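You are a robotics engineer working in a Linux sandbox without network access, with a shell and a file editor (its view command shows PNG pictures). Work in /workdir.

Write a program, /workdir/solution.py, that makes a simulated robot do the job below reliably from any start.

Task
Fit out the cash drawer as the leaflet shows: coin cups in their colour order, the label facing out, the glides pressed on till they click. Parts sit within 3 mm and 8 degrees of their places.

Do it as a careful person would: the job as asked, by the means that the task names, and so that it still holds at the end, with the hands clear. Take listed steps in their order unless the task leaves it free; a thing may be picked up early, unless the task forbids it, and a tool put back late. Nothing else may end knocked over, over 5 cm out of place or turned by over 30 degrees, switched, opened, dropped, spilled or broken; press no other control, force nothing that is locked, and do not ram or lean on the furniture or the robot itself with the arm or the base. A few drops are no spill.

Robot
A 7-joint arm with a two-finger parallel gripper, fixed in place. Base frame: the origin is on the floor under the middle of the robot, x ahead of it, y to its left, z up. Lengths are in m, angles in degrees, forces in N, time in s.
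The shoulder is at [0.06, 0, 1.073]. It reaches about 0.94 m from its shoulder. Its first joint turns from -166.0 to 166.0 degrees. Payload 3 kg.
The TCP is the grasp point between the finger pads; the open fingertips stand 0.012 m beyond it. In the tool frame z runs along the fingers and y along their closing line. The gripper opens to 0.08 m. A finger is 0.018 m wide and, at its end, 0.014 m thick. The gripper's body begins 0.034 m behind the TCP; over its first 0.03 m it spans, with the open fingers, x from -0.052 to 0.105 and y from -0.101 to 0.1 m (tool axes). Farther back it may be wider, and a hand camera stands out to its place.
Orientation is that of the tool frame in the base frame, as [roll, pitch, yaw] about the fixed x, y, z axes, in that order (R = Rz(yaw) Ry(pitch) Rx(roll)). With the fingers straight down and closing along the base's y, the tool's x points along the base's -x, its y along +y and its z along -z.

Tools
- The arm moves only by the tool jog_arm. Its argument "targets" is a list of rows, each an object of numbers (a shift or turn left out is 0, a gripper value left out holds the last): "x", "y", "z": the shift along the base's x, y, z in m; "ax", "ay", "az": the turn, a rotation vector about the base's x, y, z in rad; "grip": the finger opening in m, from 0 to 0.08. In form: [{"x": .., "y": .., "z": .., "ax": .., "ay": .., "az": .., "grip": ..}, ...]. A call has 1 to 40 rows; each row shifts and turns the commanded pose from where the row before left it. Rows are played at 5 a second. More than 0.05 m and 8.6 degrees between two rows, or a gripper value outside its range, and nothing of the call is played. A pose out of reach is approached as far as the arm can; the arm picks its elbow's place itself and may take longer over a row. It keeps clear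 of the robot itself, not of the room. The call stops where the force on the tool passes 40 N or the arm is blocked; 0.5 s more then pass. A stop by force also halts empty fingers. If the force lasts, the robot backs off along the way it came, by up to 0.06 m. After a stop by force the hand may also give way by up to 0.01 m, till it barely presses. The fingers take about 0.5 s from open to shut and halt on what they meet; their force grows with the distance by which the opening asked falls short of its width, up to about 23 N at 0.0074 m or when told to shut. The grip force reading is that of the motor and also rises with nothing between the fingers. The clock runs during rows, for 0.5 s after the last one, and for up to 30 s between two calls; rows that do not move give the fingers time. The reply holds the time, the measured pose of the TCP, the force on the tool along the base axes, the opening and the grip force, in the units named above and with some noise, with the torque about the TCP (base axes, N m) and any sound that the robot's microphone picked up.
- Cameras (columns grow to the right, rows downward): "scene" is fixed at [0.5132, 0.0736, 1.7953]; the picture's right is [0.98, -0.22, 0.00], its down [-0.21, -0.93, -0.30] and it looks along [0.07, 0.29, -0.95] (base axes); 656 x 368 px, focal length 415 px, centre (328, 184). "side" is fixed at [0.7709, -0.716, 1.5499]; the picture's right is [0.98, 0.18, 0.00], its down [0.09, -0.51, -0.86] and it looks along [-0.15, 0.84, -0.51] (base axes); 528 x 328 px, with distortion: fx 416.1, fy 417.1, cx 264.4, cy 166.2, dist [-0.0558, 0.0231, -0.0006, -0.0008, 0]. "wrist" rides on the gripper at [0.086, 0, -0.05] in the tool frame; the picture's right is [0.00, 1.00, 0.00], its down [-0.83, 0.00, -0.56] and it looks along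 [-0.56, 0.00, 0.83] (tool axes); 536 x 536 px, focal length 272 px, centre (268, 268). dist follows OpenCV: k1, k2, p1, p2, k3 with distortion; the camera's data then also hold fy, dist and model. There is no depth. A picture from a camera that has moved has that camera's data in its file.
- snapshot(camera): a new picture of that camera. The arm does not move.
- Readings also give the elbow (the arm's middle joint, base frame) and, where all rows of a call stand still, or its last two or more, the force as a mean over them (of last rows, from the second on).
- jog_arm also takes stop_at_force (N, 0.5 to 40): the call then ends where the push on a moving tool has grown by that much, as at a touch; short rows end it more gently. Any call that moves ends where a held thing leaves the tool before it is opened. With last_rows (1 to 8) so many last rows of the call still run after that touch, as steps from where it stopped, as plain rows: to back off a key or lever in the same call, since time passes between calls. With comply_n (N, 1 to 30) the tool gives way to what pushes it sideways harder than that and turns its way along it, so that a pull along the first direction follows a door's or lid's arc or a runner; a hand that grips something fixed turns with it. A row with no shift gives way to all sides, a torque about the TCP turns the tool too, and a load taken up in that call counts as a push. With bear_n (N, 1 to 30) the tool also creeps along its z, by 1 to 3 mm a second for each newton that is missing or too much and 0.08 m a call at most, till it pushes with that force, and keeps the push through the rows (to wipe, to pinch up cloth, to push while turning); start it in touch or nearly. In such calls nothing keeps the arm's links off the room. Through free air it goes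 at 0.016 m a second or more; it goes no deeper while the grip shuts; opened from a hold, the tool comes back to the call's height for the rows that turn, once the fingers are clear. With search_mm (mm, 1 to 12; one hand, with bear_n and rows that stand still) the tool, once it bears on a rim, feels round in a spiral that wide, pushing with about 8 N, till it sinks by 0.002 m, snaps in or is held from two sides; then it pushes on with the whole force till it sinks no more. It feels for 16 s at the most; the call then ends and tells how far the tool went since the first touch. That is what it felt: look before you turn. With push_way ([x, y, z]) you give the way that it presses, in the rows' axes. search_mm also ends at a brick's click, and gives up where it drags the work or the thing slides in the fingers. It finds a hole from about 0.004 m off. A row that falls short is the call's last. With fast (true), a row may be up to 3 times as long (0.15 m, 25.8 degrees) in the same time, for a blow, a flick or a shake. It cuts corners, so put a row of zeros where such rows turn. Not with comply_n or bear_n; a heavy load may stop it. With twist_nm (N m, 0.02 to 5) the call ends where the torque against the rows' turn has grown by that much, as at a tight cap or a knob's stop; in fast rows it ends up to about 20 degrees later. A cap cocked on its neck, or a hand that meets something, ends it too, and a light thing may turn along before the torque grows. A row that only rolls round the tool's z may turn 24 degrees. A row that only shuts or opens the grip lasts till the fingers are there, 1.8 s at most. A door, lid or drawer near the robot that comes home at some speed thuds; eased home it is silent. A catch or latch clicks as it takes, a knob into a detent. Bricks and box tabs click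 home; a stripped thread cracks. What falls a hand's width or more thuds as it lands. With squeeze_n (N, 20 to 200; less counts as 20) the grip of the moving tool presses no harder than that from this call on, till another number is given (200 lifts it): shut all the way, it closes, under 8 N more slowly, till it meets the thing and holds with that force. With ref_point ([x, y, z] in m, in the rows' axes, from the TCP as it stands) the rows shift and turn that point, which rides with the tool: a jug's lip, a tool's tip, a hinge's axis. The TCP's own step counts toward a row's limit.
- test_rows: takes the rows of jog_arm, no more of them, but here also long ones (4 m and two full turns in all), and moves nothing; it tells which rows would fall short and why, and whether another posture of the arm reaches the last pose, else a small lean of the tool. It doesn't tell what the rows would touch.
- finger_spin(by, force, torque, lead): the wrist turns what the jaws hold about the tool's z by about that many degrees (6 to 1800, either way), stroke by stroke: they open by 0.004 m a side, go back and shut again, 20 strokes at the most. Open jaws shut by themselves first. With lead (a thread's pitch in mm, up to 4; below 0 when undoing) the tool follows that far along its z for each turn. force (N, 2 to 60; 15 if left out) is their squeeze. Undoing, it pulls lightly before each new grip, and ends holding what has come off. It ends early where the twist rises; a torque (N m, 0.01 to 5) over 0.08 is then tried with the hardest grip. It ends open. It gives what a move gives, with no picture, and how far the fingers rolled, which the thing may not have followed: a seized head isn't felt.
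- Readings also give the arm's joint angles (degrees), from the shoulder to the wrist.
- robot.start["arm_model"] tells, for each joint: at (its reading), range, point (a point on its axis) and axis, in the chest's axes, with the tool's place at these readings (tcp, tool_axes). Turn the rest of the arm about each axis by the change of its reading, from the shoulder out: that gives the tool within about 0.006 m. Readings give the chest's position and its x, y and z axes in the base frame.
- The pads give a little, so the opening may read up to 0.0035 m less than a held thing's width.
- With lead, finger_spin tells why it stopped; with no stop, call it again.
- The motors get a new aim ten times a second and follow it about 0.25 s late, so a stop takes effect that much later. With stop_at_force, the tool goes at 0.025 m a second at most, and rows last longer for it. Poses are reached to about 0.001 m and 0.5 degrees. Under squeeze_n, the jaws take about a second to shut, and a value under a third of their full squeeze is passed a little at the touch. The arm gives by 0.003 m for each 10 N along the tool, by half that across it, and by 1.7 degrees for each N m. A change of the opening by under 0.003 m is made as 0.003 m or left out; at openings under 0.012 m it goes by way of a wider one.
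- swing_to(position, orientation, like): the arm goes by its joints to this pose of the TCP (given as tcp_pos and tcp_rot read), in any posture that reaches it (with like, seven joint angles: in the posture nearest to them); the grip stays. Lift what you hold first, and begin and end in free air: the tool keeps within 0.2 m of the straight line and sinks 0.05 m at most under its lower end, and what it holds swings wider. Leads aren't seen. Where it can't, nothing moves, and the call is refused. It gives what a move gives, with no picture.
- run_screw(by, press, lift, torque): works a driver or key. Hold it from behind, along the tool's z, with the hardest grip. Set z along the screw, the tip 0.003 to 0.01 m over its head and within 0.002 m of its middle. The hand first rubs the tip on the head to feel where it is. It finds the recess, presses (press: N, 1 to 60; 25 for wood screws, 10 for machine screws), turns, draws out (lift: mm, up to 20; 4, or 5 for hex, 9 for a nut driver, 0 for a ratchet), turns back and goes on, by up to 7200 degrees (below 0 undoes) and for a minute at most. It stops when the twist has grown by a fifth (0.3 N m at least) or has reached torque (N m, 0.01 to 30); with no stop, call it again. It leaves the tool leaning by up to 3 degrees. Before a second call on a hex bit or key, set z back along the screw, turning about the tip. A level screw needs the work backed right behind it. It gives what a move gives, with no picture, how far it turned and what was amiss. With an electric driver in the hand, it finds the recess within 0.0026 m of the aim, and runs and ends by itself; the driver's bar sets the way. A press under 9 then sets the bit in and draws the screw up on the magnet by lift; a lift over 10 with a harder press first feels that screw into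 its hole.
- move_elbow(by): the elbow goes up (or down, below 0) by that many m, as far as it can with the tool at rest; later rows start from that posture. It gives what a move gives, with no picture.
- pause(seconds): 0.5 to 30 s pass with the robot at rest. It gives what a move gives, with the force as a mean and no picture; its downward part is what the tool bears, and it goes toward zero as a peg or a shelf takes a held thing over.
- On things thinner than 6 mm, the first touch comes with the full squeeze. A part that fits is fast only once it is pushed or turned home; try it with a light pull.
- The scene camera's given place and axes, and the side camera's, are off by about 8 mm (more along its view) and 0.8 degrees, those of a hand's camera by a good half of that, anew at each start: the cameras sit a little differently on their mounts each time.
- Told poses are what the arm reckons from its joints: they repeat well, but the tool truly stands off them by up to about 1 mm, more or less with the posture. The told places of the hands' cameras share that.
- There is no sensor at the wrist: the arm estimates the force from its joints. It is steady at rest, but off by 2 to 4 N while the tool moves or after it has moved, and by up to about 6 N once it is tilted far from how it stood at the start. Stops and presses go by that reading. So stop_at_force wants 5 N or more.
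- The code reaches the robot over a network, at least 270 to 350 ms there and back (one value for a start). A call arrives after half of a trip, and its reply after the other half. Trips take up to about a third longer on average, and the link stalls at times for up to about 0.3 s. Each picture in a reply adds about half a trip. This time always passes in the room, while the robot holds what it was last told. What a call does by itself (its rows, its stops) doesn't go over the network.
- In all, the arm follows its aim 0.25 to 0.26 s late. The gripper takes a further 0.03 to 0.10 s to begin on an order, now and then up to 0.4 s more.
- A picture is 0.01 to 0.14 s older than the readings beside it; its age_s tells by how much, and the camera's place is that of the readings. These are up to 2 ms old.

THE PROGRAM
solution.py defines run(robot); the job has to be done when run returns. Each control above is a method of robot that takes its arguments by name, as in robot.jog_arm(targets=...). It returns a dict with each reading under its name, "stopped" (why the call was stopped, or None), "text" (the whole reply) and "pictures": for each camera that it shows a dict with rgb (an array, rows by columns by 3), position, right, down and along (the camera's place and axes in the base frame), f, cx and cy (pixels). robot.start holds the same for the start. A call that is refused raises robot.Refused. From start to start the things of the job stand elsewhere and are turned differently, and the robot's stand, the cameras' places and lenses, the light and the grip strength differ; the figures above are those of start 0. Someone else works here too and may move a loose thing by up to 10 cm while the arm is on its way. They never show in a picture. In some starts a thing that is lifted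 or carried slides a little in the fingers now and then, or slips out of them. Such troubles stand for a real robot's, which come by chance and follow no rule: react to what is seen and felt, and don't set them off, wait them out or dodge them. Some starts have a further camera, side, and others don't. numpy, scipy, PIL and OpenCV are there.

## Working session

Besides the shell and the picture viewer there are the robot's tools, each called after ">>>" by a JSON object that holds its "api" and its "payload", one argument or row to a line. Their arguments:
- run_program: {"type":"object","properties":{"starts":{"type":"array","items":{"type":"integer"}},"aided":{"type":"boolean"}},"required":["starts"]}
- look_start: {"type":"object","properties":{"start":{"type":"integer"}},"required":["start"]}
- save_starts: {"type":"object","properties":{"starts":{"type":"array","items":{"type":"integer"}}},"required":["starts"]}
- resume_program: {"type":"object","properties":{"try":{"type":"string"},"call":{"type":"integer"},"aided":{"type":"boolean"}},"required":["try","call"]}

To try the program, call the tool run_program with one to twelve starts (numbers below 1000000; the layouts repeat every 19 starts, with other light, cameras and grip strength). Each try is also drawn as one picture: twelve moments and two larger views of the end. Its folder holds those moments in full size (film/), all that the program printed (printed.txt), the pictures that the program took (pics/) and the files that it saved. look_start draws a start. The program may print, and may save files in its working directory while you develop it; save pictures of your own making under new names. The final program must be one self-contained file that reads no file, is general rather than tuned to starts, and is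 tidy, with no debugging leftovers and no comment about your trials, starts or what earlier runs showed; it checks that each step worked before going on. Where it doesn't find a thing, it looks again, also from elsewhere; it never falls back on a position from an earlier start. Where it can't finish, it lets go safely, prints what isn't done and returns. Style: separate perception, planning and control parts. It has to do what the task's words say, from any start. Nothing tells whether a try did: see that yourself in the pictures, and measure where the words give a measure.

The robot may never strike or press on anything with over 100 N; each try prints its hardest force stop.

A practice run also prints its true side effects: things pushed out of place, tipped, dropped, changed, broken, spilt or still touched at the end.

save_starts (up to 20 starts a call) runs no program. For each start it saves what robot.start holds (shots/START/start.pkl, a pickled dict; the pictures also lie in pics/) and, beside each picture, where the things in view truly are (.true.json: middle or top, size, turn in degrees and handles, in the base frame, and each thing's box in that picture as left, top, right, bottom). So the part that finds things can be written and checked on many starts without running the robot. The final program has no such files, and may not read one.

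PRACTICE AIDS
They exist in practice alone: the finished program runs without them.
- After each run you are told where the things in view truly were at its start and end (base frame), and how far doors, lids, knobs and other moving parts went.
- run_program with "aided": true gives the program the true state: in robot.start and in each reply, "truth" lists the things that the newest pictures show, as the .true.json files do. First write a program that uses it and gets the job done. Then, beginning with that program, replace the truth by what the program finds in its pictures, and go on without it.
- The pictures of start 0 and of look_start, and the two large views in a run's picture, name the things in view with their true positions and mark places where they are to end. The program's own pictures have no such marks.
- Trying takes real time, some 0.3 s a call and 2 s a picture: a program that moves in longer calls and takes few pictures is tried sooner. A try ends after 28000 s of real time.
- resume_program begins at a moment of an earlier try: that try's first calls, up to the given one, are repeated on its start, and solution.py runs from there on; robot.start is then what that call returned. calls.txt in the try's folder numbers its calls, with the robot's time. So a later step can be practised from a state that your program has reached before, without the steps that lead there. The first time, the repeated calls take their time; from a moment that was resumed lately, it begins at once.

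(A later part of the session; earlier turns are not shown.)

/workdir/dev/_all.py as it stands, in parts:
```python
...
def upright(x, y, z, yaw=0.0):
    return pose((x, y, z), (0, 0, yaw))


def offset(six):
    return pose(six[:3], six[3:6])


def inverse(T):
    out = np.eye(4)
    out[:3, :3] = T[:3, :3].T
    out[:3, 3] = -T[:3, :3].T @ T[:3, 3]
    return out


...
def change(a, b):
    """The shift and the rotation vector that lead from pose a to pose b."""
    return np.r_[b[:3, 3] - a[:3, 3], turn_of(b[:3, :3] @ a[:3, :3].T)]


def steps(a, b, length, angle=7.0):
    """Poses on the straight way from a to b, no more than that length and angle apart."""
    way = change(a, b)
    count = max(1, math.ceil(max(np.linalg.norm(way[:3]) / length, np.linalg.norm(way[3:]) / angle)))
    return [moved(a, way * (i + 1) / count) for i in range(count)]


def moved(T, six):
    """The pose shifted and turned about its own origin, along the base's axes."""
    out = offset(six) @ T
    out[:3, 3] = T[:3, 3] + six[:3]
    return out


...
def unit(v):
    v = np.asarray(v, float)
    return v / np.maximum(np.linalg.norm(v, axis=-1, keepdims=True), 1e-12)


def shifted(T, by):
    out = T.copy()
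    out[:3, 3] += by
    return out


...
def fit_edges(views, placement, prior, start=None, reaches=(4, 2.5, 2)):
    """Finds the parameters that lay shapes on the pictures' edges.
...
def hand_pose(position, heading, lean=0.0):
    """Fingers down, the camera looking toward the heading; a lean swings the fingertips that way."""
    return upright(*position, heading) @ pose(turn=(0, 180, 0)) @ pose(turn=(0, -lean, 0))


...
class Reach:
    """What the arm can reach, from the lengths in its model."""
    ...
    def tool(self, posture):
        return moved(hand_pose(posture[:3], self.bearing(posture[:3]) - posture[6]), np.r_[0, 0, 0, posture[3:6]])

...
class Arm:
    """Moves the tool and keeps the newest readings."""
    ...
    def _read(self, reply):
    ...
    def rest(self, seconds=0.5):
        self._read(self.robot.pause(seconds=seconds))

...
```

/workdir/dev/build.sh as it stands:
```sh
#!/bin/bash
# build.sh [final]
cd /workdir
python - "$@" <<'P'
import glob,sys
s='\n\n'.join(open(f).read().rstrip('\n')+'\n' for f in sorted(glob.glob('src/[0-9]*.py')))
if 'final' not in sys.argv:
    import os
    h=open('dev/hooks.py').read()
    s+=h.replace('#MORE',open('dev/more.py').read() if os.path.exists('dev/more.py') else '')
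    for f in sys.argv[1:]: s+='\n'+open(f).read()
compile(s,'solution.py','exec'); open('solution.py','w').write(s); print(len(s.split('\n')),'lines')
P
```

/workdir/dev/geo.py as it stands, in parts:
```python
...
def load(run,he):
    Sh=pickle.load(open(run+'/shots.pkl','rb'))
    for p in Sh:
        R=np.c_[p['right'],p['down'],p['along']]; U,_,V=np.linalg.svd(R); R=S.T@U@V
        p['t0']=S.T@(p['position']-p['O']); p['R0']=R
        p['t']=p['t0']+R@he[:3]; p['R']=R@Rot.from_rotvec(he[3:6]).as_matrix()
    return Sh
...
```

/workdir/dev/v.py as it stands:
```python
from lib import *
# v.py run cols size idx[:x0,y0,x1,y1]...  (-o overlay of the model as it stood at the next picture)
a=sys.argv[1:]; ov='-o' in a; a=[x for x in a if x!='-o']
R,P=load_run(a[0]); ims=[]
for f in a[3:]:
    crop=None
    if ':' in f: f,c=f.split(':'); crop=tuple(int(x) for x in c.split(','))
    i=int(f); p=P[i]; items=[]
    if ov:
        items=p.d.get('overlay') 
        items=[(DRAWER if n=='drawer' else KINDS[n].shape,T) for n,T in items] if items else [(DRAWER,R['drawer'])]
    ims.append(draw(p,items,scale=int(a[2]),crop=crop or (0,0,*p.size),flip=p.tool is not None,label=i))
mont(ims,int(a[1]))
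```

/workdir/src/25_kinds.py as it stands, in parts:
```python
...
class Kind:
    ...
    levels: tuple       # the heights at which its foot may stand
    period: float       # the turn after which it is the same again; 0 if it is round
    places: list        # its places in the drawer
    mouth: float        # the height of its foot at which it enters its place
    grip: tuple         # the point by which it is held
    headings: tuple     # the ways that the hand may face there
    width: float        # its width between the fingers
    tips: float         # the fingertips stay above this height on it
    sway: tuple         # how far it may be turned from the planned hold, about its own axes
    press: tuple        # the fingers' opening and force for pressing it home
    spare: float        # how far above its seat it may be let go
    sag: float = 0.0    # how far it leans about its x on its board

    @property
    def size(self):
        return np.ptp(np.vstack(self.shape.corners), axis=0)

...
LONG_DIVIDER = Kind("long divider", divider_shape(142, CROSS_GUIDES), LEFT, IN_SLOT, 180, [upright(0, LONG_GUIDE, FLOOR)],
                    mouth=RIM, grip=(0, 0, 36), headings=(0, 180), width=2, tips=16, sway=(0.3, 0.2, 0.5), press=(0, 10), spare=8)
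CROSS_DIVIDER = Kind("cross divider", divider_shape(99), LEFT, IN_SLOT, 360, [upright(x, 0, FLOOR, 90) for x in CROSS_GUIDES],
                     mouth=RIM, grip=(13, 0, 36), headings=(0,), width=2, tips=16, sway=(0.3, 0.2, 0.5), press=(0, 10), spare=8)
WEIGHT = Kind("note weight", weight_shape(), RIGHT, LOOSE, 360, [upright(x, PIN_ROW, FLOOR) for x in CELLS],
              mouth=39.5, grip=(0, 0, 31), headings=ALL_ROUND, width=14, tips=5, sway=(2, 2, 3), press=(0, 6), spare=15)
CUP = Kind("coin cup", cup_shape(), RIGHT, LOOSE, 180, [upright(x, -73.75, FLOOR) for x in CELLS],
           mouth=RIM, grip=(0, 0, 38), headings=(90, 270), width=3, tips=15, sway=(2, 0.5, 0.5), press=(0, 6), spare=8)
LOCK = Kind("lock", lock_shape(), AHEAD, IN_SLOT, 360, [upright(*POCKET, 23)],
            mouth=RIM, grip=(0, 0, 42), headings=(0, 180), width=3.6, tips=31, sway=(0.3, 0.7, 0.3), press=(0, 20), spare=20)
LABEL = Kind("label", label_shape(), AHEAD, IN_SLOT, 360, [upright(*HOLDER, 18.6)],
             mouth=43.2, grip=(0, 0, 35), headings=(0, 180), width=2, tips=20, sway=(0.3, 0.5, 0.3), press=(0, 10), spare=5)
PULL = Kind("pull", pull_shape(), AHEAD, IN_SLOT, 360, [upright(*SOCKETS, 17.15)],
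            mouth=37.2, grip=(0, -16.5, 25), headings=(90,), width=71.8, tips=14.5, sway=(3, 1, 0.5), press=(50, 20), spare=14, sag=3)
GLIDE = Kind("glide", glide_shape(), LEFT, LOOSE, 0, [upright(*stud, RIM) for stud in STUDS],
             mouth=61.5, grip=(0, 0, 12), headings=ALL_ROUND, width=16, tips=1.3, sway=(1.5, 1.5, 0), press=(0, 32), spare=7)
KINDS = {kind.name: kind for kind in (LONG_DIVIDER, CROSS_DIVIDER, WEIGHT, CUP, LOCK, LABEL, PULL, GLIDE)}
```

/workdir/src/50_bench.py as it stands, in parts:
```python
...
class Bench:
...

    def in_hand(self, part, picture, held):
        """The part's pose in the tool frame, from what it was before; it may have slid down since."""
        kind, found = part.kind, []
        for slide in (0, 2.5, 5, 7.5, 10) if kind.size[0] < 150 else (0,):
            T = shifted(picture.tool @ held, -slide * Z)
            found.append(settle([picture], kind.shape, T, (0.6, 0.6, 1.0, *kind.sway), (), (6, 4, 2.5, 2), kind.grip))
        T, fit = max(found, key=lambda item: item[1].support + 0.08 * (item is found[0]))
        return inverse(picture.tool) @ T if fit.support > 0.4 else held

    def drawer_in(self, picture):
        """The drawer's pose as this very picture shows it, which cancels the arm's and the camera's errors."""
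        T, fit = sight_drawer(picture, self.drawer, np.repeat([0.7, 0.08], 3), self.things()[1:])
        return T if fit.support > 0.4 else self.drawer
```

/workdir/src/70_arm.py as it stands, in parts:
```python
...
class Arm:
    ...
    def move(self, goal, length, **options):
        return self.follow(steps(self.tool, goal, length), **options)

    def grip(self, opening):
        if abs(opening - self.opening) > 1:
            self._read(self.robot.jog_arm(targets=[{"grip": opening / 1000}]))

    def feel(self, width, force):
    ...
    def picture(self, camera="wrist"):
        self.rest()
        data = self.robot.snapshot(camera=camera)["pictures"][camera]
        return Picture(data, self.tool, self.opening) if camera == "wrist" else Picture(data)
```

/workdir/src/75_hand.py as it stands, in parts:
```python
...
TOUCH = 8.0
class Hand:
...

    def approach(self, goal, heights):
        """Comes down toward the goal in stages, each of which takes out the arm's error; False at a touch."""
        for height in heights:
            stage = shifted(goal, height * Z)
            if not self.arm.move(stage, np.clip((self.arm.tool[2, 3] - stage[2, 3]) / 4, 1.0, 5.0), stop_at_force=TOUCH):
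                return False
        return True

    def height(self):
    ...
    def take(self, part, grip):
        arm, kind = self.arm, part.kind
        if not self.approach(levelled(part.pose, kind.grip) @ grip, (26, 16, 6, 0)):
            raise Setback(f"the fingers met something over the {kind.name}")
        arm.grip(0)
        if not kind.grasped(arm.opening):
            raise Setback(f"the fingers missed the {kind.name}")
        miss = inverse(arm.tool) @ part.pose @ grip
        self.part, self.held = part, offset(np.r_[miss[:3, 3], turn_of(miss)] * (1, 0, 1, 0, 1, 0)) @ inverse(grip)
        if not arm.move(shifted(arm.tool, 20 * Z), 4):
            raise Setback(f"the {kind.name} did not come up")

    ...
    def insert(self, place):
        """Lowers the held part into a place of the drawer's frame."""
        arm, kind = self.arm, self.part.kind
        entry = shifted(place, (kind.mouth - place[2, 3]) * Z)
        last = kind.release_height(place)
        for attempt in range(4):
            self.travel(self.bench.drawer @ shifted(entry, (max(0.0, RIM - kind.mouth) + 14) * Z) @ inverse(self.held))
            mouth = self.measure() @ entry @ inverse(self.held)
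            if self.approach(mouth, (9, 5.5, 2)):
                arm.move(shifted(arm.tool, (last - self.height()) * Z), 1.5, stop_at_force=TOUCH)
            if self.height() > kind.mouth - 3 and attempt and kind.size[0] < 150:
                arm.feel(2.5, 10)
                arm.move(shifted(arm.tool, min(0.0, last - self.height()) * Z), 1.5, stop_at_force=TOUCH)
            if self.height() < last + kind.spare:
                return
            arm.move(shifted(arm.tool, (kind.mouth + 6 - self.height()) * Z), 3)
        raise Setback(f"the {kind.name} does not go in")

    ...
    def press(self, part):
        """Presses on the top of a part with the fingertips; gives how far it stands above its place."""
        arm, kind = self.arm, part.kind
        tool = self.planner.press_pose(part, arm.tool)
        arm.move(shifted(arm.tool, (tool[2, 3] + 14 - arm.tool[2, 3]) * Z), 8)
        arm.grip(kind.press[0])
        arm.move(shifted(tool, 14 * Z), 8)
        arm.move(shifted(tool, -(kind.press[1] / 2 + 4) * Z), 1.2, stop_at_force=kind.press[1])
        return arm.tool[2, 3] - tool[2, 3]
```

```bash
cd /workdir; sed -n '/SURVEY/,$p' runs/010_start10/log.txt | cut -c1-260 | grep -v "^  File\|^    " 
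```

```text
  SURVEY ('yellow', 'red', 'green', 'blue') 19
[41] jog_arm 1  [   1.74 -135.1   148.16] F [-3.3, -0.3, 1.2] op 0.0153 
[42] jog_arm 26  [-331.04  -52.88   96.46] F [-0.2, -0.7, 2.6] op 0.0153 
[44] pic 14 t=113.4 q=[69.6, 29.1, 6.9, 115.9, -6.0, 35.4, 35.4]
  refit long divider True [ 0.19 -0.09  0.11 -0.    0.    0.02] [(np.float64(0.92), 261)] est-true [-0.65 -0.29 -0.45] tilt 0
[45] jog_arm 6 {'stop_at_force': 8.0} [-332.74  -52.6    67.16] F [-0.5, 0.0, 2.5] op 0.0153 
[46] jog_arm 5 {'stop_at_force': 8.0} [-332.31  -52.6    56.86] F [0.0, -0.1, 3.8] op 0.0153 
[47] jog_arm 5 {'stop_at_force': 8.0} [-332.31  -53.3    47.16] F [-0.2, -1.3, 2.9] op 0.0153 
[48] jog_arm 5 {'stop_at_force': 8.0} [-333.02  -52.74   41.16] F [-1.3, -0.5, 3.1] op 0.0153 
[49] jog_arm 1  [-331.96  -52.95   40.96] F [-0.2, -2.5, 1.7] op 0.002 
[50] jog_arm 5  [-333.38  -53.09   61.26] F [-1.8, -0.7, 1.6] op 0.002 
  TAKEN long divider None [-332.4   -52.88    5.11    0.      0.    -89.97] heading 90 lean 0 [-0.07  0.   -0.15  0.    0.2   0.  ]
[51] jog_arm 21  [  0.59 -46.57 103.16] F [-0.8, 0.0, 1.6] op 0.002 
[53] pic 15 t=131.7 q=[59.4, 18.7, -15.3, 133.5, 9.8, 28.8, 81.2]
  in_hand [-0.09  0.17  0.   -0.15  0.04 -0.  ] [(np.float64(0.63), 99)] est-true [-0.38 -0.18 -0.64] tilt 0
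  drawer_in [0.02 0.15 0.06] [ 0.   -0.03  0.05] 0.89 409
[54] jog_arm 5 {'stop_at_force': 8.0} [ -0.19 -46.79  97.46] F [-0.7, 0.4, 2.5] op 0.002 
[55] jog_arm 4 {'stop_at_force': 8.0} [ -0.54 -46.01  94.26] F [-0.6, 0.6, 2.7] op 0.002 
[56] jog_arm 4 {'stop_at_force': 8.0} [ -0.54 -46.01  91.36] F [-0.5, 0.6, 3.0] op 0.002 
[57] jog_arm 35 {'stop_at_force': 8.0} [ -0.19 -46.08  41.46] F [-3.6, -1.4, 7.1] op 0.002 
  INSERTED long divider [ 0.09 -0.5  -0.38 -0.15 -0.06  0.01]
[58] jog_arm 1  [ -0.19 -46.08  41.46] F [-2.1, -0.2, 2.3] op 0.015 
[59] jog_arm 5  [ -0.19 -46.64  72.76] F [-0.5, -0.1, 0.9] op 0.015 
[60] jog_arm 1  [ -0.26 -46.43  72.76] F [-0.5, -0.1, 0.9] op 0.0 
[61] jog_arm 5  [-36.04 -52.8   76.06] F [-0.1, -1.4, 0.4] op 0.0 
[62] jog_arm 20 {'stop_at_force': 10} [-35.61 -51.96  62.86] F [-2.4, -1.4, 2.6] op 0.0 stopped in row 15: the force on the tool changed by as much as was asked; the commanded pose now lies on the row's line, as far along as the tool got
  PRESSED long divider 0.85
[63] jog_arm 1  [-36.6  -52.52  62.46] F [-1.5, 0.3, 0.3] op 0.015 
[64] jog_arm 14  [-210.84  -41.11   95.76] F [0.2, 0.4, 1.8] op 0.015 
[66] pic 16 t=162.3 q=[58.6, 24.0, 6.4, 125.1, -5.1, 31.6, 23.6]
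  refit cross divider True [ 0.2  -0.06  0.14 -0.   -0.    0.07] [(np.float64(1.0), 200)] est-true [-0.44 -0.3  -0.42] tilt 0
[67] jog_arm 6 {'stop_at_force': 8.0} [-212.25  -41.25   66.96] F [-0.9, 0.0, 2.5] op 0.015 
[68] jog_arm 5 {'stop_at_force': 8.0} [-212.32  -41.18   56.66] F [-1.6, 0.2, 2.7] op 0.015 
[69] jog_arm 5 {'stop_at_force': 8.0} [-212.32  -41.75   47.16] F [-2.3, 0.0, 1.8] op 0.015 
[70] jog_arm 5 {'stop_at_force': 8.0} [-211.61  -41.32   41.36] F [-0.7, 0.1, 2.6] op 0.015 
[71] jog_arm 1  [-211.4   -41.25   41.46] F [-0.7, -0.4, 2.0] op 0.002 
[72] jog_arm 5  [-211.4   -41.54   61.36] F [-1.7, -1.0, 0.0] op 0.002 
  TAKEN cross divider None [-211.98  -54.28    5.14    0.     -0.     90.05] heading 90 lean 0 [ 0.02  0.    0.32  0.   -0.3   0.  ]
[73] jog_arm 12  [-71.76  13.02 103.46] F [-2.0, 0.0, -0.8] op 0.002 
[75] pic 17 t=178.3 q=[48.0, 25.5, 2.5, 120.5, -2.2, 34.3, 7.2]
  in_hand [-0.01  0.48 -0.4  -0.06 -0.    0.06] [(np.float64(0.65), 97)] est-true [-0.29  0.64 -0.84] tilt 0
  drawer_in [-0.    0.14  0.15] [-0.03 -0.12 -0.06] 0.97 336
[76] jog_arm 5 {'stop_at_force': 8.0} [-72.12  12.95  98.76] F [-0.4, 0.1, 0.7] op 0.002 
[77] jog_arm 4 {'stop_at_force': 8.0} [-72.05  13.44  95.36] F [-0.5, -1.1, 1.0] op 0.002 
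[78] jog_arm 4 {'stop_at_force': 8.0} [-71.34  13.58  92.36] F [-0.7, -0.6, 0.2] op 0.002 
[79] jog_arm 35 {'stop_at_force': 8.0} [-71.27  13.09  42.86] F [-0.8, 0.5, 0.9] op 0.002 stopped in row 35: the force on the tool changed by as much as was asked; the commanded pose now lies on the row's line, as far along as the tool got
  INSERTED cross divider [ 0.06 -0.02  0.15  0.24 -0.   -0.13]
[80] jog_arm 1  [-71.2   13.02  42.86] F [-0.8, 0.5, 1.2] op 0.015 
[81] jog_arm 5  [-71.55  13.37  76.06] F [-0.8, -0.1, 0.6] op 0.015 
[82] jog_arm 1  [-71.55  13.51  76.06] F [-0.8, 0.0, 0.5] op 0.0 
[83] jog_arm 2  [-65.4   -0.98  75.26] F [-1.1, 0.0, 0.6] op 0.0 
[84] jog_arm 19 {'stop_at_force': 10} [-66.74   1.07  62.96] F [-2.9, -0.6, 3.0] op 0.0 stopped in row 15: the force on the tool changed by as much as was asked; the commanded pose now lies on the row's line, as far along as the tool got
  PRESSED cross divider 0.99
[85] jog_arm 1  [-66.67   0.01  62.26] F [-2.0, -0.6, 1.7] op 0.015 
[86] jog_arm 6  [-252.06  -43.03   95.86] F [-0.8, -0.1, 1.1] op 0.015 
[88] pic 18 t=206.8 q=[62.1, 25.7, 6.9, 122.0, -5.6, 33.0, 27.9]
  refit cross divider True [-0.03 -0.13 -0.08 -0.   -0.    0.01] [(np.float64(0.75), 147)] est-true [-0.12 -1.45 -0.64] tilt 0
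[89] jog_arm 6 {'stop_at_force': 8.0} [-251.92  -43.17   66.96] F [-2.5, -1.0, 3.1] op 0.015 
[90] jog_arm 5 {'stop_at_force': 8.0} [-252.48  -43.6    57.46] F [-0.7, -0.1, 2.5] op 0.015 
[91] jog_arm 5 {'stop_at_force': 8.0} [-251.85  -43.38   46.66] F [-0.6, 0.7, 2.6] op 0.015 
[92] jog_arm 5 {'stop_at_force': 8.0} [-251.92  -43.03   41.26] F [-1.6, 1.4, 2.3] op 0.015 
[93] jog_arm 1  [-251.64  -43.03   41.26] F [-1.3, 1.0, 2.2] op 0.002 
[94] jog_arm 5  [-252.34  -43.31   61.06] F [-1.1, 0.2, -0.3] op 0.002 
  TAKEN cross divider None [-251.97  -56.14    4.92    0.     -0.     89.98] heading 90 lean 0 [ 0.11  0.    0.34  0.   -0.4   0.  ]
[95] jog_arm 17  [  0.79  13.6  103.76] F [-0.6, -0.3, 3.0] op 0.002 
[97] pic 19 t=223.8 q=[42.2, 25.3, 1.1, 120.7, -1.0, 34.4, -0.8]
  in_hand [ 0.03  0.55  0.09  0.02 -0.03 -0.02] [(np.float64(0.79), 119)] est-true [-0.42 -0.81 -0.33] tilt 0
  drawer_in [0.25 0.38 0.15] [ 0.   -0.03  0.06] 0.96 266
[98] jog_arm 5 {'stop_at_force': 8.0} [ 0.5  13.74 99.16] F [-0.8, -0.3, 2.9] op 0.002 
[99] jog_arm 5 {'stop_at_force': 8.0} [ 1.71 13.39 94.46] F [-1.3, 0.2, 2.6] op 0.002 
[100] jog_arm 4 {'stop_at_force': 8.0} [ 0.36 13.6  91.36] F [-1.0, 0.3, 3.2] op 0.002 
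[101] jog_arm 34 {'stop_at_force': 8.0} [ 0.22 12.89 42.66] F [-3.2, -4.9, 7.8] op 0.002 
  INSERTED cross divider [-0.12  0.24  0.39 -0.08 -0.13  0.09]
[102] jog_arm 1  [ 0.01 12.82 42.66] F [-0.7, -0.7, 2.2] op 0.015 
[103] jog_arm 5  [-0.27 12.82 73.26] F [-1.2, 1.0, -0.2] op 0.015 
[104] jog_arm 1  [-0.2  12.89 73.06] F [-1.1, 1.0, -0.1] op 0.0 
[105] jog_arm 2  [ 6.16  0.45 76.66] F [-0.6, 1.5, 1.1] op 0.0 
[106] jog_arm 20 {'stop_at_force': 10} [ 6.16  0.31 62.86] F [-2.2, -0.2, 3.5] op 0.0 stopped in row 17: the force on the tool changed by as much as was asked; the commanded pose now lies on the row's line, as far along as the tool got
  PRESSED cross divider 0.85
[107] jog_arm 1  [ 5.88  0.17 62.56] F [-1.3, 0.8, 0.9] op 0.015 
[108] jog_arm 9  [-291.94  -41.06   96.06] F [0.0, -0.4, 1.9] op 0.015 
[110] pic 20 t=253.2 q=[65.2, 28.1, 7.4, 117.9, -6.1, 34.5, 31.3]
  refit cross divider True [ 0.01 -0.19 -0.02  0.   -0.   -0.03] [(np.float64(0.67), 133)] est-true [-0.69  0.42 -0.58] tilt 0
[111] jog_arm 6 {'stop_at_force': 8.0} [-292.15  -40.71   66.66] F [-1.2, -1.2, 2.5] op 0.015 
[112] jog_arm 5 {'stop_at_force': 8.0} [-292.3   -41.7    57.56] F [0.2, 0.6, 1.0] op 0.015 
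[113] jog_arm 5 {'stop_at_force': 8.0} [-291.52  -42.05   47.26] F [-1.2, -0.2, 2.8] op 0.015 
[114] jog_arm 5 {'stop_at_force': 8.0} [-292.22  -41.34   40.16] F [-1.7, -1.0, 2.6] op 0.015 
[115] jog_arm 1  [-291.73  -40.99   40.16] F [-0.8, -2.5, 1.4] op 0.002 
[116] jog_arm 5  [-293.    -40.99   60.06] F [-2.0, 0.2, 0.7] op 0.002 
  TAKEN cross divider None [-292.14  -54.29    4.98   -0.      0.     90.02] heading 90 lean 0 [ 0.3   0.   -0.82  0.   -0.2   0.  ]
[117] jog_arm 23  [ 72.77  12.77 103.06] F [-1.7, 1.2, 2.5] op 0.002 
[119] pic 21 t=271.5 q=[36.1, 26.1, 0.1, 119.7, -0.2, 34.5, -8.3]
  in_hand [-0.    0.24 -1.22 -0.07 -0.02  0.05] [(np.float64(0.42), 60)] est-true [-0.14 -0.65 -1.4 ] tilt 0
  drawer_in [ 0.02  0.25 -0.22] [ 0.07 -0.11 -0.09] 0.98 281
[120] jog_arm 5 {'stop_at_force': 8.0} [72.63 13.76 98.76] F [-0.8, 0.6, 2.0] op 0.002 
[121] jog_arm 5 {'stop_at_force': 8.0} [71.36 12.63 94.06] F [-1.3, 0.5, 1.1] op 0.002 
[122] jog_arm 4 {'stop_at_force': 8.0} [73.19 13.76 91.56] F [-1.6, 0.3, 1.9] op 0.002 
[123] jog_arm 34 {'stop_at_force': 8.0} [72.98 14.12 41.76] F [-2.2, 0.0, 1.3] op 0.002 stopped in row 34: the force on the tool changed by as much as was asked; the commanded pose now lies on the row's line, as far along as the tool got
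  INSERTED cross divider [ 0.81 -0.84 -0.64 -0.17 -0.02  0.16]
[124] jog_arm 1  [72.98 14.12 41.66] F [-2.2, -0.1, 1.8] op 0.015 
[125] jog_arm 5  [73.05 14.04 76.36] F [-1.3, -0.5, 0.6] op 0.015 
[126] jog_arm 1  [73.05 14.04 76.06] F [-1.3, -0.5, 0.6] op 0.0 
[127] jog_arm 2  [77.02 -0.24 75.86] F [-1.5, 0.6, 1.2] op 0.0 
[128] jog_arm 20 {'stop_at_force': 10} [77.58 -0.38 62.76] F [-1.8, -0.6, 3.7] op 0.0 stopped in row 17: the force on the tool changed by as much as was asked; the commanded pose now lies on the row's line, as far along as the tool got
  PRESSED cross divider 0.75
[129] jog_arm 1  [77.86 -0.52 62.86] F [-1.4, 0.2, 0.5] op 0.0186 stops so far: 1, the hardest at 40 N | stopped in row 1: the force on the tool passed its limit at 40 N (the readings are from after the stop); the commanded pose is now the measured one
[130] jog_arm 15  [ 313.87 -163.17   97.36] F [-1.4, 0.2, 1.0] op 0.0 stops so far: 1, the hardest at 40 N
[132] pic 22 t=303.7 q=[-9.9, 19.5, 14.3, 133.2, -9.8, 28.2, -129.9]
  refit note weight True [-0.18  0.39  0.05  0.   -0.   -0.14] [(np.float64(0.86), 137), (np.float64(0.86), 137), (np.float64(0.51), 81)] est-true [ 1.11 -0.12 -0.02] tilt 0
[133] jog_arm 6 {'stop_at_force': 8.0} [ 314.01 -164.58   69.16] F [-1.0, -0.9, 1.6] op 0.0 stops so far: 1, the hardest at 40 N
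[134] jog_arm 5 {'stop_at_force': 8.0} [ 313.8  -164.08   62.06] F [-1.8, 0.1, 2.8] op 0.0 stops so far: 1, the hardest at 40 N | stopped in row 5: the force on the tool changed by as much as was asked; the commanded pose now lies on the row's line, as far alo
  SETBACK in take the fingers met something over the note weight
Traceback (most recent call last):
<run_path>.Setback: the fingers met something over the note weight

cpu 47.953682034
```

```bash
cd /workdir; cat > dev/x_fric.py <<'P'
def run(robot):
    arm=Arm(robot); reach=Reach(robot.start); rng=np.random.default_rng(1); out=[]
    cmd=[arm.tool.copy()]
    def go(T,length,**o):
        rows=[]; at=cmd[0]
        for P in steps(at,T,length):
            w=change(at,P); at=P; rows.append(dict(zip(("x","y","z","ax","ay","az"),map(float,np.r_[w[:3]/1000,np.radians(w[3:])]))))
        arm._read(robot.jog_arm(targets=rows,**o)); cmd[0]=T
    for trial in range(24):
        goal=hand_pose((rng.uniform(380,560),rng.uniform(250,450),880),45+rng.choice([0,90,-90])*(trial%4==3))
        go(shifted(goal,100*Z),40); go(shifted(goal,30*Z),20); arm.rest()
        mode=trial%3; rec=[]
        for k,h in enumerate((25,20,16,12,9,6,3,0)):
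            G=shifted(goal,h*Z); e=change(cmd[0],arm.tool)
            if mode==0: C=G
            elif mode==1: C=shifted(G,-e[:3]*(1,1,0))
            else: C=moved(G,-e)
            go(C,1.0,stop_at_force=8)
            rec.append((change(G,arm.tool),change(C,arm.tool),arm.joints))
        arm.rest(2); rec.append((change(G,arm.tool),change(C,arm.tool),arm.joints))
        out.append((mode,goal,rec))
    _pk.dump(out,open('fric.pkl','wb'))
P
dev/build.sh dev/x_fric.py
```

```text
1450 lines
```

>>> {"api": "run_program", "payload": {
  "starts": [10]
}}

```text
start 10: the program ran to its end; ended at 529 s after 288 calls; force stops 0; side effects: none; picture: runs/011_start10/film.png
truly, at the start (base frame, m): long divider middle [0.2, 0.585, 0.767], turned 45.0 degrees; cross divider middle [0.284, 0.499, 0.767], turned 45.0 degrees; cross divider middle [0.255, 0.527, 0.767], turned 45.0 degrees; cross divider middle [0.227, 0.555, 0.767], turned 45.0 degrees; yellow coin cup middle [0.619, 0.197, 0.775], turned -39.0 degrees; note weight middle [0.604, 0.029, 0.77], turned 52.0 degrees; red coin cup middle [0.514, 0.086, 0.775], turned -161.0 degrees; note weight middle [0.631, 0.076, 0.77], turned 50.0 degrees; green coin cup middle [0.677, 0.256, 0.775], turned -45.0 degrees; note weight middle [0.706, 0.154, 0.77], turned 44.0 degrees; blue coin cup middle [0.559, 0.152, 0.775], turned -49.0 degrees; note weight middle [0.75, 0.19, 0.77], turned 44.0 degrees; drawer lock middle [0.41, 0.17, 0.767], turned -45.0 degrees; drawer pull middle [0.331, 0.245, 0.759], turned -45.0 degrees; cash label middle [0.257, 0.327, 0.764], turned -45.0 degrees; drawer glide middle [0.131, 0.453, 0.764], turned 46.0 degrees
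truly, at the end (base frame, m): long divider middle [0.2, 0.585, 0.767], turned 45.0 degrees; cross divider middle [0.284, 0.499, 0.767], turned 45.0 degrees; cross divider middle [0.255, 0.527, 0.767], turned 45.0 degrees; cross divider middle [0.227, 0.555, 0.767], turned 45.0 degrees; yellow coin cup middle [0.619, 0.197, 0.775], turned -39.0 degrees; note weight middle [0.604, 0.029, 0.77], turned 52.0 degrees; red coin cup middle [0.514, 0.086, 0.775], turned -161.0 degrees; note weight middle [0.631, 0.076, 0.77], turned 50.0 degrees; green coin cup middle [0.677, 0.256, 0.775], turned -45.0 degrees; note weight middle [0.706, 0.154, 0.77], turned 44.0 degrees; blue coin cup middle [0.559, 0.152, 0.775], turned -49.0 degrees; note weight middle [0.75, 0.19, 0.77], turned 44.0 degrees; drawer lock middle [0.41, 0.17, 0.767], turned -45.0 degrees; drawer pull middle [0.331, 0.245, 0.759], turned -45.0 degrees; cash label middle [0.257, 0.327, 0.764], turned -45.0 degrees; drawer glide middle [0.131, 0.453, 0.764], turned 46.0 degrees
```

```bash
cd /workdir; cat > dev/x1.py <<'P'
from lib import *
O=pickle.load(open('/workdir/runs/011_start10/fric.pkl','rb'))
for m in range(3):
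    E=[]
    for mode,goal,rec in O:
        if mode!=m: continue
        R=upright(0,0,0,math.degrees(math.atan2(goal[1,3],goal[0,3]-60)))[:3,:3]
        e=np.array([np.r_[r[0][:3]@R,r[0][3:]@R] for r in rec]); E.append(e)
    E=np.array(E); print('mode',m); print(' mean',E[:,2:8].mean((0,1)),'sd',E[:,2:8].std((0,1)))
    if m==0:
        for e in E[:4]: print(e.T[[0,1,2,3,4,5]])
P
cd dev; python x1.py
```

```text
mode 0
 mean [-0.32 -0.13 -1.62 -0.02 -0.03  0.2 ] sd [0.46 0.84 1.57 0.13 0.1  0.19]
[[-0.66 -0.66 -0.52 -0.59 -0.24 -0.31 -0.38 -0.04  0.04]
 [-0.17 -0.17 -0.31 -0.24 -0.46 -0.39 -0.46 -0.68 -0.61]
 [ 0.    0.3  -0.2   0.1   0.4  -0.3   0.7   0.6   0.7 ]
 [ 0.1   0.1   0.1   0.1   0.1   0.1   0.1   0.1   0.1 ]
 [-0.1  -0.1  -0.1  -0.1  -0.1  -0.1  -0.1  -0.1  -0.1 ]
 [ 0.1   0.1   0.1   0.1   0.1   0.1   0.1   0.1   0.1 ]]
[[-0.43  0.15 -0.04  0.2  -0.57 -0.65 -0.19 -0.4  -0.4 ]
 [-1.04 -1.04 -1.16 -0.96 -1.07 -1.02 -0.84 -1.18 -1.18]
 [ 0.3   0.   -0.2   0.6   0.    0.    0.5   0.3   0.4 ]
 [-0.15 -0.15 -0.17 -0.15 -0.15 -0.15 -0.15 -0.15 -0.15]
 [-0.24 -0.24 -0.14 -0.24 -0.24 -0.24 -0.24 -0.24 -0.24]
 [-0.2  -0.2  -0.2  -0.2  -0.2  -0.2  -0.2  -0.2  -0.2 ]]
[[-0.24  0.06  0.28  0.28 -0.66 -0.55 -0.27 -0.59 -0.57]
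 [-1.18 -1.27 -1.3  -1.3  -1.26 -1.45 -1.4  -0.45 -0.59]
 [-0.8  -0.4  -0.6  -0.3  -0.5   0.2  -0.5  -0.4  -0.3 ]
 [ 0.08  0.1   0.1   0.1   0.1   0.1   0.08  0.08  0.1 ]
 [ 0.12  0.02  0.02  0.02  0.02  0.02  0.12  0.12  0.02]
 [ 0.3   0.3   0.3   0.3   0.3   0.3   0.3   0.3   0.3 ]]
[[-0.29 -0.07 -0.21 -0.44 -0.   -0.09  0.19 -0.02 -0.02]
 [-0.72 -0.78 -0.79 -0.59 -0.71 -0.5  -0.48 -0.43 -0.43]
 [-0.9  -0.8  -1.4  -1.   -1.4  -0.7  -1.3  -0.8  -0.8 ]
 [ 0.1   0.1   0.1   0.09  0.1   0.1   0.1   0.1   0.1 ]
 [ 0.01  0.01  0.01  0.11  0.01  0.01  0.01  0.01  0.01]
 [ 0.1   0.1   0.1   0.1   0.1   0.1   0.1   0.1   0.1 ]]
mode 1
 mean [ 0.01 -0.03 -1.5   0.01 -0.03  0.19] sd [0.42 0.52 1.46 0.13 0.12 0.14]
mode 2
 mean [ 0.   -0.01 -0.02  0.01  0.02 -0.01] sd [0.35 0.39 0.42 0.21 0.18 0.15]
```

```bash
cd /workdir; cat > dev/x1.py <<'P'
from lib import *
O=pickle.load(open('/workdir/runs/011_start10/fric.pkl','rb'))
for m in (1,2):
  for mode,goal,rec in O:
    if mode!=m: continue
    R=upright(0,0,0,math.degrees(math.atan2(goal[1,3],goal[0,3]-60)))[:3,:3]
    e=np.array([np.r_[r[0][:3]@R,r[0][3:]@R] for r in rec]); c=e-np.array([np.r_[r[1][:3]@R,r[1][3:]@R] for r in rec])
    print(m,'tan cmd',c[:8,1],'meas',e[:,1],'rx',e[:8,3].round(1))
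P
cd dev; python x1.py
```

```text
1 tan cmd [ 0.08 -0.06 -0.19  0.93  0.8   0.92  0.53  0.39] meas [ 0.14  0.14 -1.12  0.13 -0.12  0.39  0.14  0.29  0.24] rx [0.1 0.1 0.1 0.1 0.1 0.1 0.1 0.1]
1 tan cmd [1.   0.88 0.87 0.82 0.64 0.5  1.66 0.34] meas [ 0.13  0.01  0.04  0.18  0.14 -1.15  1.32 -0.96 -0.9 ] rx [-0.1 -0.1 -0.1 -0.1 -0.1 -0.1 -0.1 -0.1]
1 tan cmd [0.43 0.47 0.71 0.94 0.8  0.96 0.91 0.83] meas [-0.05 -0.24 -0.23  0.14 -0.16  0.05  0.08  0.11  0.11] rx [0.1 0.1 0.1 0.1 0.1 0.1 0.1 0.1]
1 tan cmd [ 1.32  0.81  0.27 -0.36  0.36 -0.24 -0.34 -0.57] meas [ 0.52  0.54  0.63 -0.72  0.6   0.1   0.24 -0.89 -0.82] rx [0.1 0.1 0.1 0.1 0.1 0.1 0.1 0.1]
1 tan cmd [ 0.28  0.61  0.63  0.4   0.24 -0.06 -0.23  0.12] meas [-0.33 -0.02  0.23  0.16  0.3   0.18 -0.35 -0.72 -0.64] rx [-0.2 -0.2 -0.2 -0.2 -0.2 -0.2 -0.2 -0.2]
1 tan cmd [-0.91 -0.63 -1.84 -1.79 -1.37 -0.75 -1.54 -0.97] meas [-0.28  1.21 -0.05 -0.42 -0.61  0.78 -0.56  0.38  0.23] rx [0.1 0.1 0.1 0.1 0.1 0.1 0.1 0.1]
1 tan cmd [-0.09 -0.19 -0.41 -1.1  -0.64 -0.55 -1.27 -0.95] meas [ 0.09  0.22  0.69 -0.46 -0.1   0.72 -0.32 -0.3  -0.37] rx [-0.2 -0.2 -0.2 -0.2 -0.2 -0.2 -0.2 -0.2]
1 tan cmd [-0.94 -1.57 -1.79 -1.73 -1.59 -1.36 -0.97 -1.96] meas [ 0.63  0.22 -0.06 -0.14 -0.23 -0.39  0.99 -0.28 -0.28] rx [0.1 0.1 0.1 0.1 0.1 0.1 0.1 0.1]
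2 tan cmd [0.59 1.1  0.48 0.81 0.99 1.37 0.76 0.58] meas [-0.51  0.62 -0.33 -0.19 -0.38  0.61  0.18  0.18  0.18] rx [ 0.1 -0.4  0.2  0.1  0.1 -0.4  0.1  0.1]
2 tan cmd [0.72 1.46 1.29 0.98 1.25 1.44 1.3  0.71] meas [-0.74  0.17  0.31 -0.27 -0.19  0.14  0.59 -0.55 -0.47] rx [-0.1 -0.1 -0.1  0.3  0.3 -0.3  0.1  0. ]
2 tan cmd [0.69 0.64 0.62 0.54 0.96 1.21 0.44 0.72] meas [ 0.05  0.02  0.08 -0.42 -0.25  0.77 -0.28 -0.28 -0.36] rx [ 0.2  0.2 -0.4  0.1  0.1  0.1  0.1  0.1]
2 tan cmd [-0.32 -0.56 -0.27 -0.3  -0.12 -0.06 -0.15  0.02] meas [ 0.24 -0.29  0.03 -0.18 -0.06  0.08 -0.17  0.1   0.24] rx [-0.  -0.   0.1 -0.  -0.  -0.5 -0.   0.1]
2 tan cmd [ 0.08  0.87 -0.02  0.13  0.53 -0.4  -0.16  0.33] meas [-0.79  0.89 -0.15 -0.4   0.93 -0.24 -0.49  0.81  0.8 ] rx [ 0.1  0.1  0.1  0.1 -0.3 -0.3  0.2  0.2]
2 tan cmd [-0.7  -1.19 -2.17 -1.62 -1.41 -0.99 -0.72 -0.89] meas [ 0.49  0.99 -0.55 -0.21 -0.42 -0.27  0.17  0.16  0.16] rx [ 0.1 -0.2 -0.2 -0.2  0.3  0.3 -0.2 -0.2]
2 tan cmd [-1.   -0.83 -1.17 -0.29 -1.19 -1.02 -0.94 -0.87] meas [-0.17  0.34 -0.89  0.91 -0.17 -0.08 -0.08  0.24  0.24] rx [-0.2  0.2  0.2  0.2 -0.3  0.2 -0.3  0.2]
2 tan cmd [-1.39 -1.48 -1.42 -1.66 -1.46 -1.53 -1.59 -1.54] meas [ 0.08 -0.06  0.24 -0.21  0.07  0.06 -0.04  0.42  0.26] rx [-0.1 -0.1 -0.1  0.4 -0.1 -0.1 -0.1  0.3]
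```

```bash
cd /workdir; python dev/v.py 010_start10 3 640 -o 14 15 16 17 19 21
```

```text
(no output)
```

View /workdir/view/a.png

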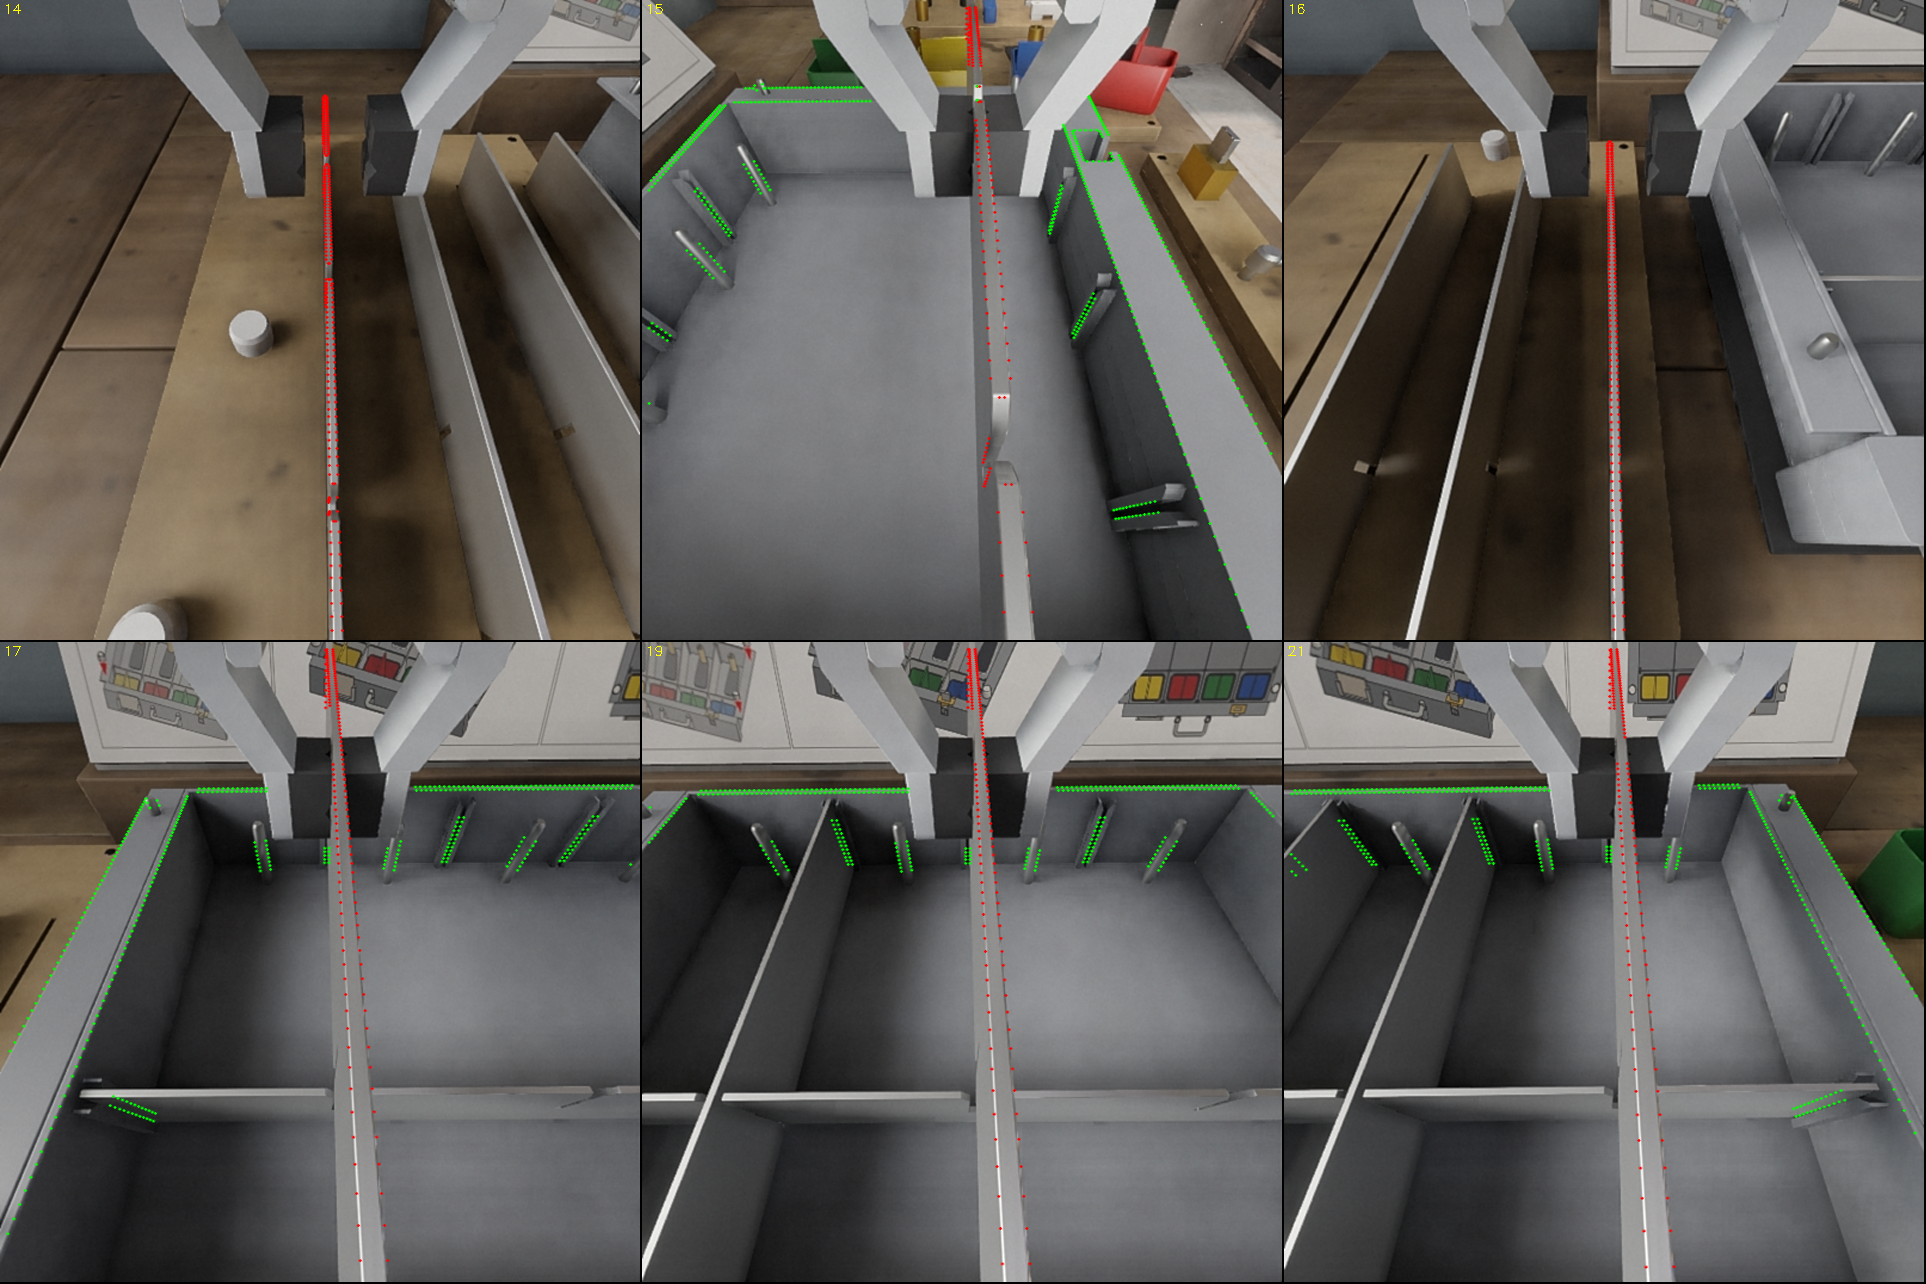

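```bash
cd /workdir; python - <<'P'
def sub(f,a,b):
    s=open(f).read(); assert s.count(a)>=1,(f,a); open(f,'w').write(s.replace(a,b))
K='src/25_kinds.py'
sub(K,'grip=(13, 0, 36)','grip=(-20, 0, 36)')
sub(K,"sway: tuple         # how far it may be turned from the planned hold, about its own axes","sway: tuple         # how far it may be turned in the hand, about the tool's axes")
sub(K,'sway=(0.3, 0.2, 0.5)','sway=(0.15, 0.3, 0.1)')
sub(K,'sway=(2, 2, 3)','sway=(0.3, 2, 3)')
sub(K,'sway=(2, 0.5, 0.5)','sway=(0.3, 2, 0.3)')
sub(K,'sway=(0.3, 0.7, 0.3)','sway=(0.2, 0.7, 0.2)')
sub(K,'sway=(0.3, 0.5, 0.3)','sway=(0.2, 0.5, 0.2)')
sub(K,'sway=(3, 1, 0.5)','sway=(1, 2, 0.5)')
sub(K,'sway=(1.5, 1.5, 0)','sway=(0.3, 1.5, 0.01)')
s=open('src/50_bench.py').read()
a=s.index('    def in_hand'); b=s.index('    def drawer_in')
s=s[:a]+'''    def in_hand(self, part, picture, held):
        """The part's pose in the tool frame, from what it was before; it may have slid down since."""
        kind, found = part.kind, []
        for slide in (0, 2.5, 5, 7.5, 10):
            def placement(x):
                return [shifted(picture.tool @ offset(x) @ held, -slide * Z)]

            fit = fit_edges([(picture, kind.shape, ())], placement, (0.6, 0.15, 1.0, *kind.sway), reaches=(6, 4, 2.5, 2))
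            found.append((fit.support + 0.08 * (slide == 0), placement(fit.x)[0]))
        support, T = max(found, key=lambda item: item[0])
        return inverse(picture.tool) @ T if support > 0.4 else held

'''+s[b:]
open('src/50_bench.py','w').write(s)
sub('src/70_arm.py','''    def grip(self, opening):
        if abs(opening - self.opening) > 1:
            self._read(self.robot.jog_arm(targets=[{"grip": opening / 1000}]))
''','''    def steer(self, goal, length, **options):
        """Like move, but leaves the smallest errors alone, since the joints stick and then jump."""
        way, axes = change(self.tool, goal), np.array([unit(goal[:2, 3]), unit(goal[1::-1, 3] * (-1, 1))])
        aside = axes @ way[:2]
        way[:2] = aside * np.select([abs(aside) < 0.25, abs(aside) < 1.5], [0, 0.65], 1) @ axes
        way[3:] *= abs(way[3:]) > 0.3
        return self.move(moved(self.tool, way), length, **options)

    def grip(self, opening):
        if abs(opening - self.opening) > 1 or self.stopped:
            self._read(self.robot.jog_arm(targets=[{"grip": opening / 1000}]))
''')
H='src/75_hand.py'
sub(H,'''    def approach(self, goal, heights):
        """Comes down toward the goal in stages, each of which takes out the arm's error; False at a touch."""
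        for height in heights:
            stage = shifted(goal, height * Z)
            if not self.arm.move(stage, np.clip((self.arm.tool[2, 3] - stage[2, 3]) / 4, 1.0, 5.0), stop_at_force=TOUCH):
                return False
        return True
''','''    def approach(self, goal, heights, within=1.0):
        """Comes down to these heights over the goal and lines up with it at the last; False at a touch."""
        arm = self.arm
        for i, height in enumerate(heights + heights[-1:] * 8):
            stage = shifted(goal, height * Z)
            if i >= len(heights) and np.linalg.norm(change(arm.tool, stage)[:2]) < within:
                break
            if not arm.steer(stage, np.clip((arm.tool[2, 3] - stage[2, 3]) / 4, 1.0, 5.0), stop_at_force=TOUCH):
                return False
        return True

    def rise(self, by, length=8):
        return self.arm.move(shifted(self.arm.tool, by * Z), length)
''')
sub(H,'self.approach(mouth, (9, 5.5, 2))','self.approach(mouth, (9, 5.5, 2), 0.4)')
sub(H,'if not arm.move(shifted(arm.tool, 20 * Z), 4):','if not self.rise(20, 4):')
sub(H,'arm.move(shifted(arm.tool, (kind.mouth + 6 - self.height()) * Z), 3)','self.rise(kind.mouth + 6 - self.height(), 3)')
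sub(H,'''        arm.move(shifted(arm.tool, (tool[2, 3] + 14 - arm.tool[2, 3]) * Z), 8)
        arm.grip(kind.press[0])
        arm.move(shifted(tool, 14 * Z), 8)
        arm.move(shifted(tool, -(kind.press[1] / 2 + 4) * Z), 1.2, stop_at_force=kind.press[1])
        return arm.tool[2, 3] - tool[2, 3]
''','''        self.rise(tool[2, 3] + 16 - arm.tool[2, 3])
        arm.grip(kind.press[0])
        arm.move(shifted(tool, 16 * Z), 8)
        arm.steer(shifted(tool, -(kind.press[1] / 2 + 4) * Z), 1.2, stop_at_force=kind.press[1])
        proud = arm.tool[2, 3] - tool[2, 3]
        self.rise(25)
        return proud
''')
P
dev/build.sh
```

```text
1446 lines
```

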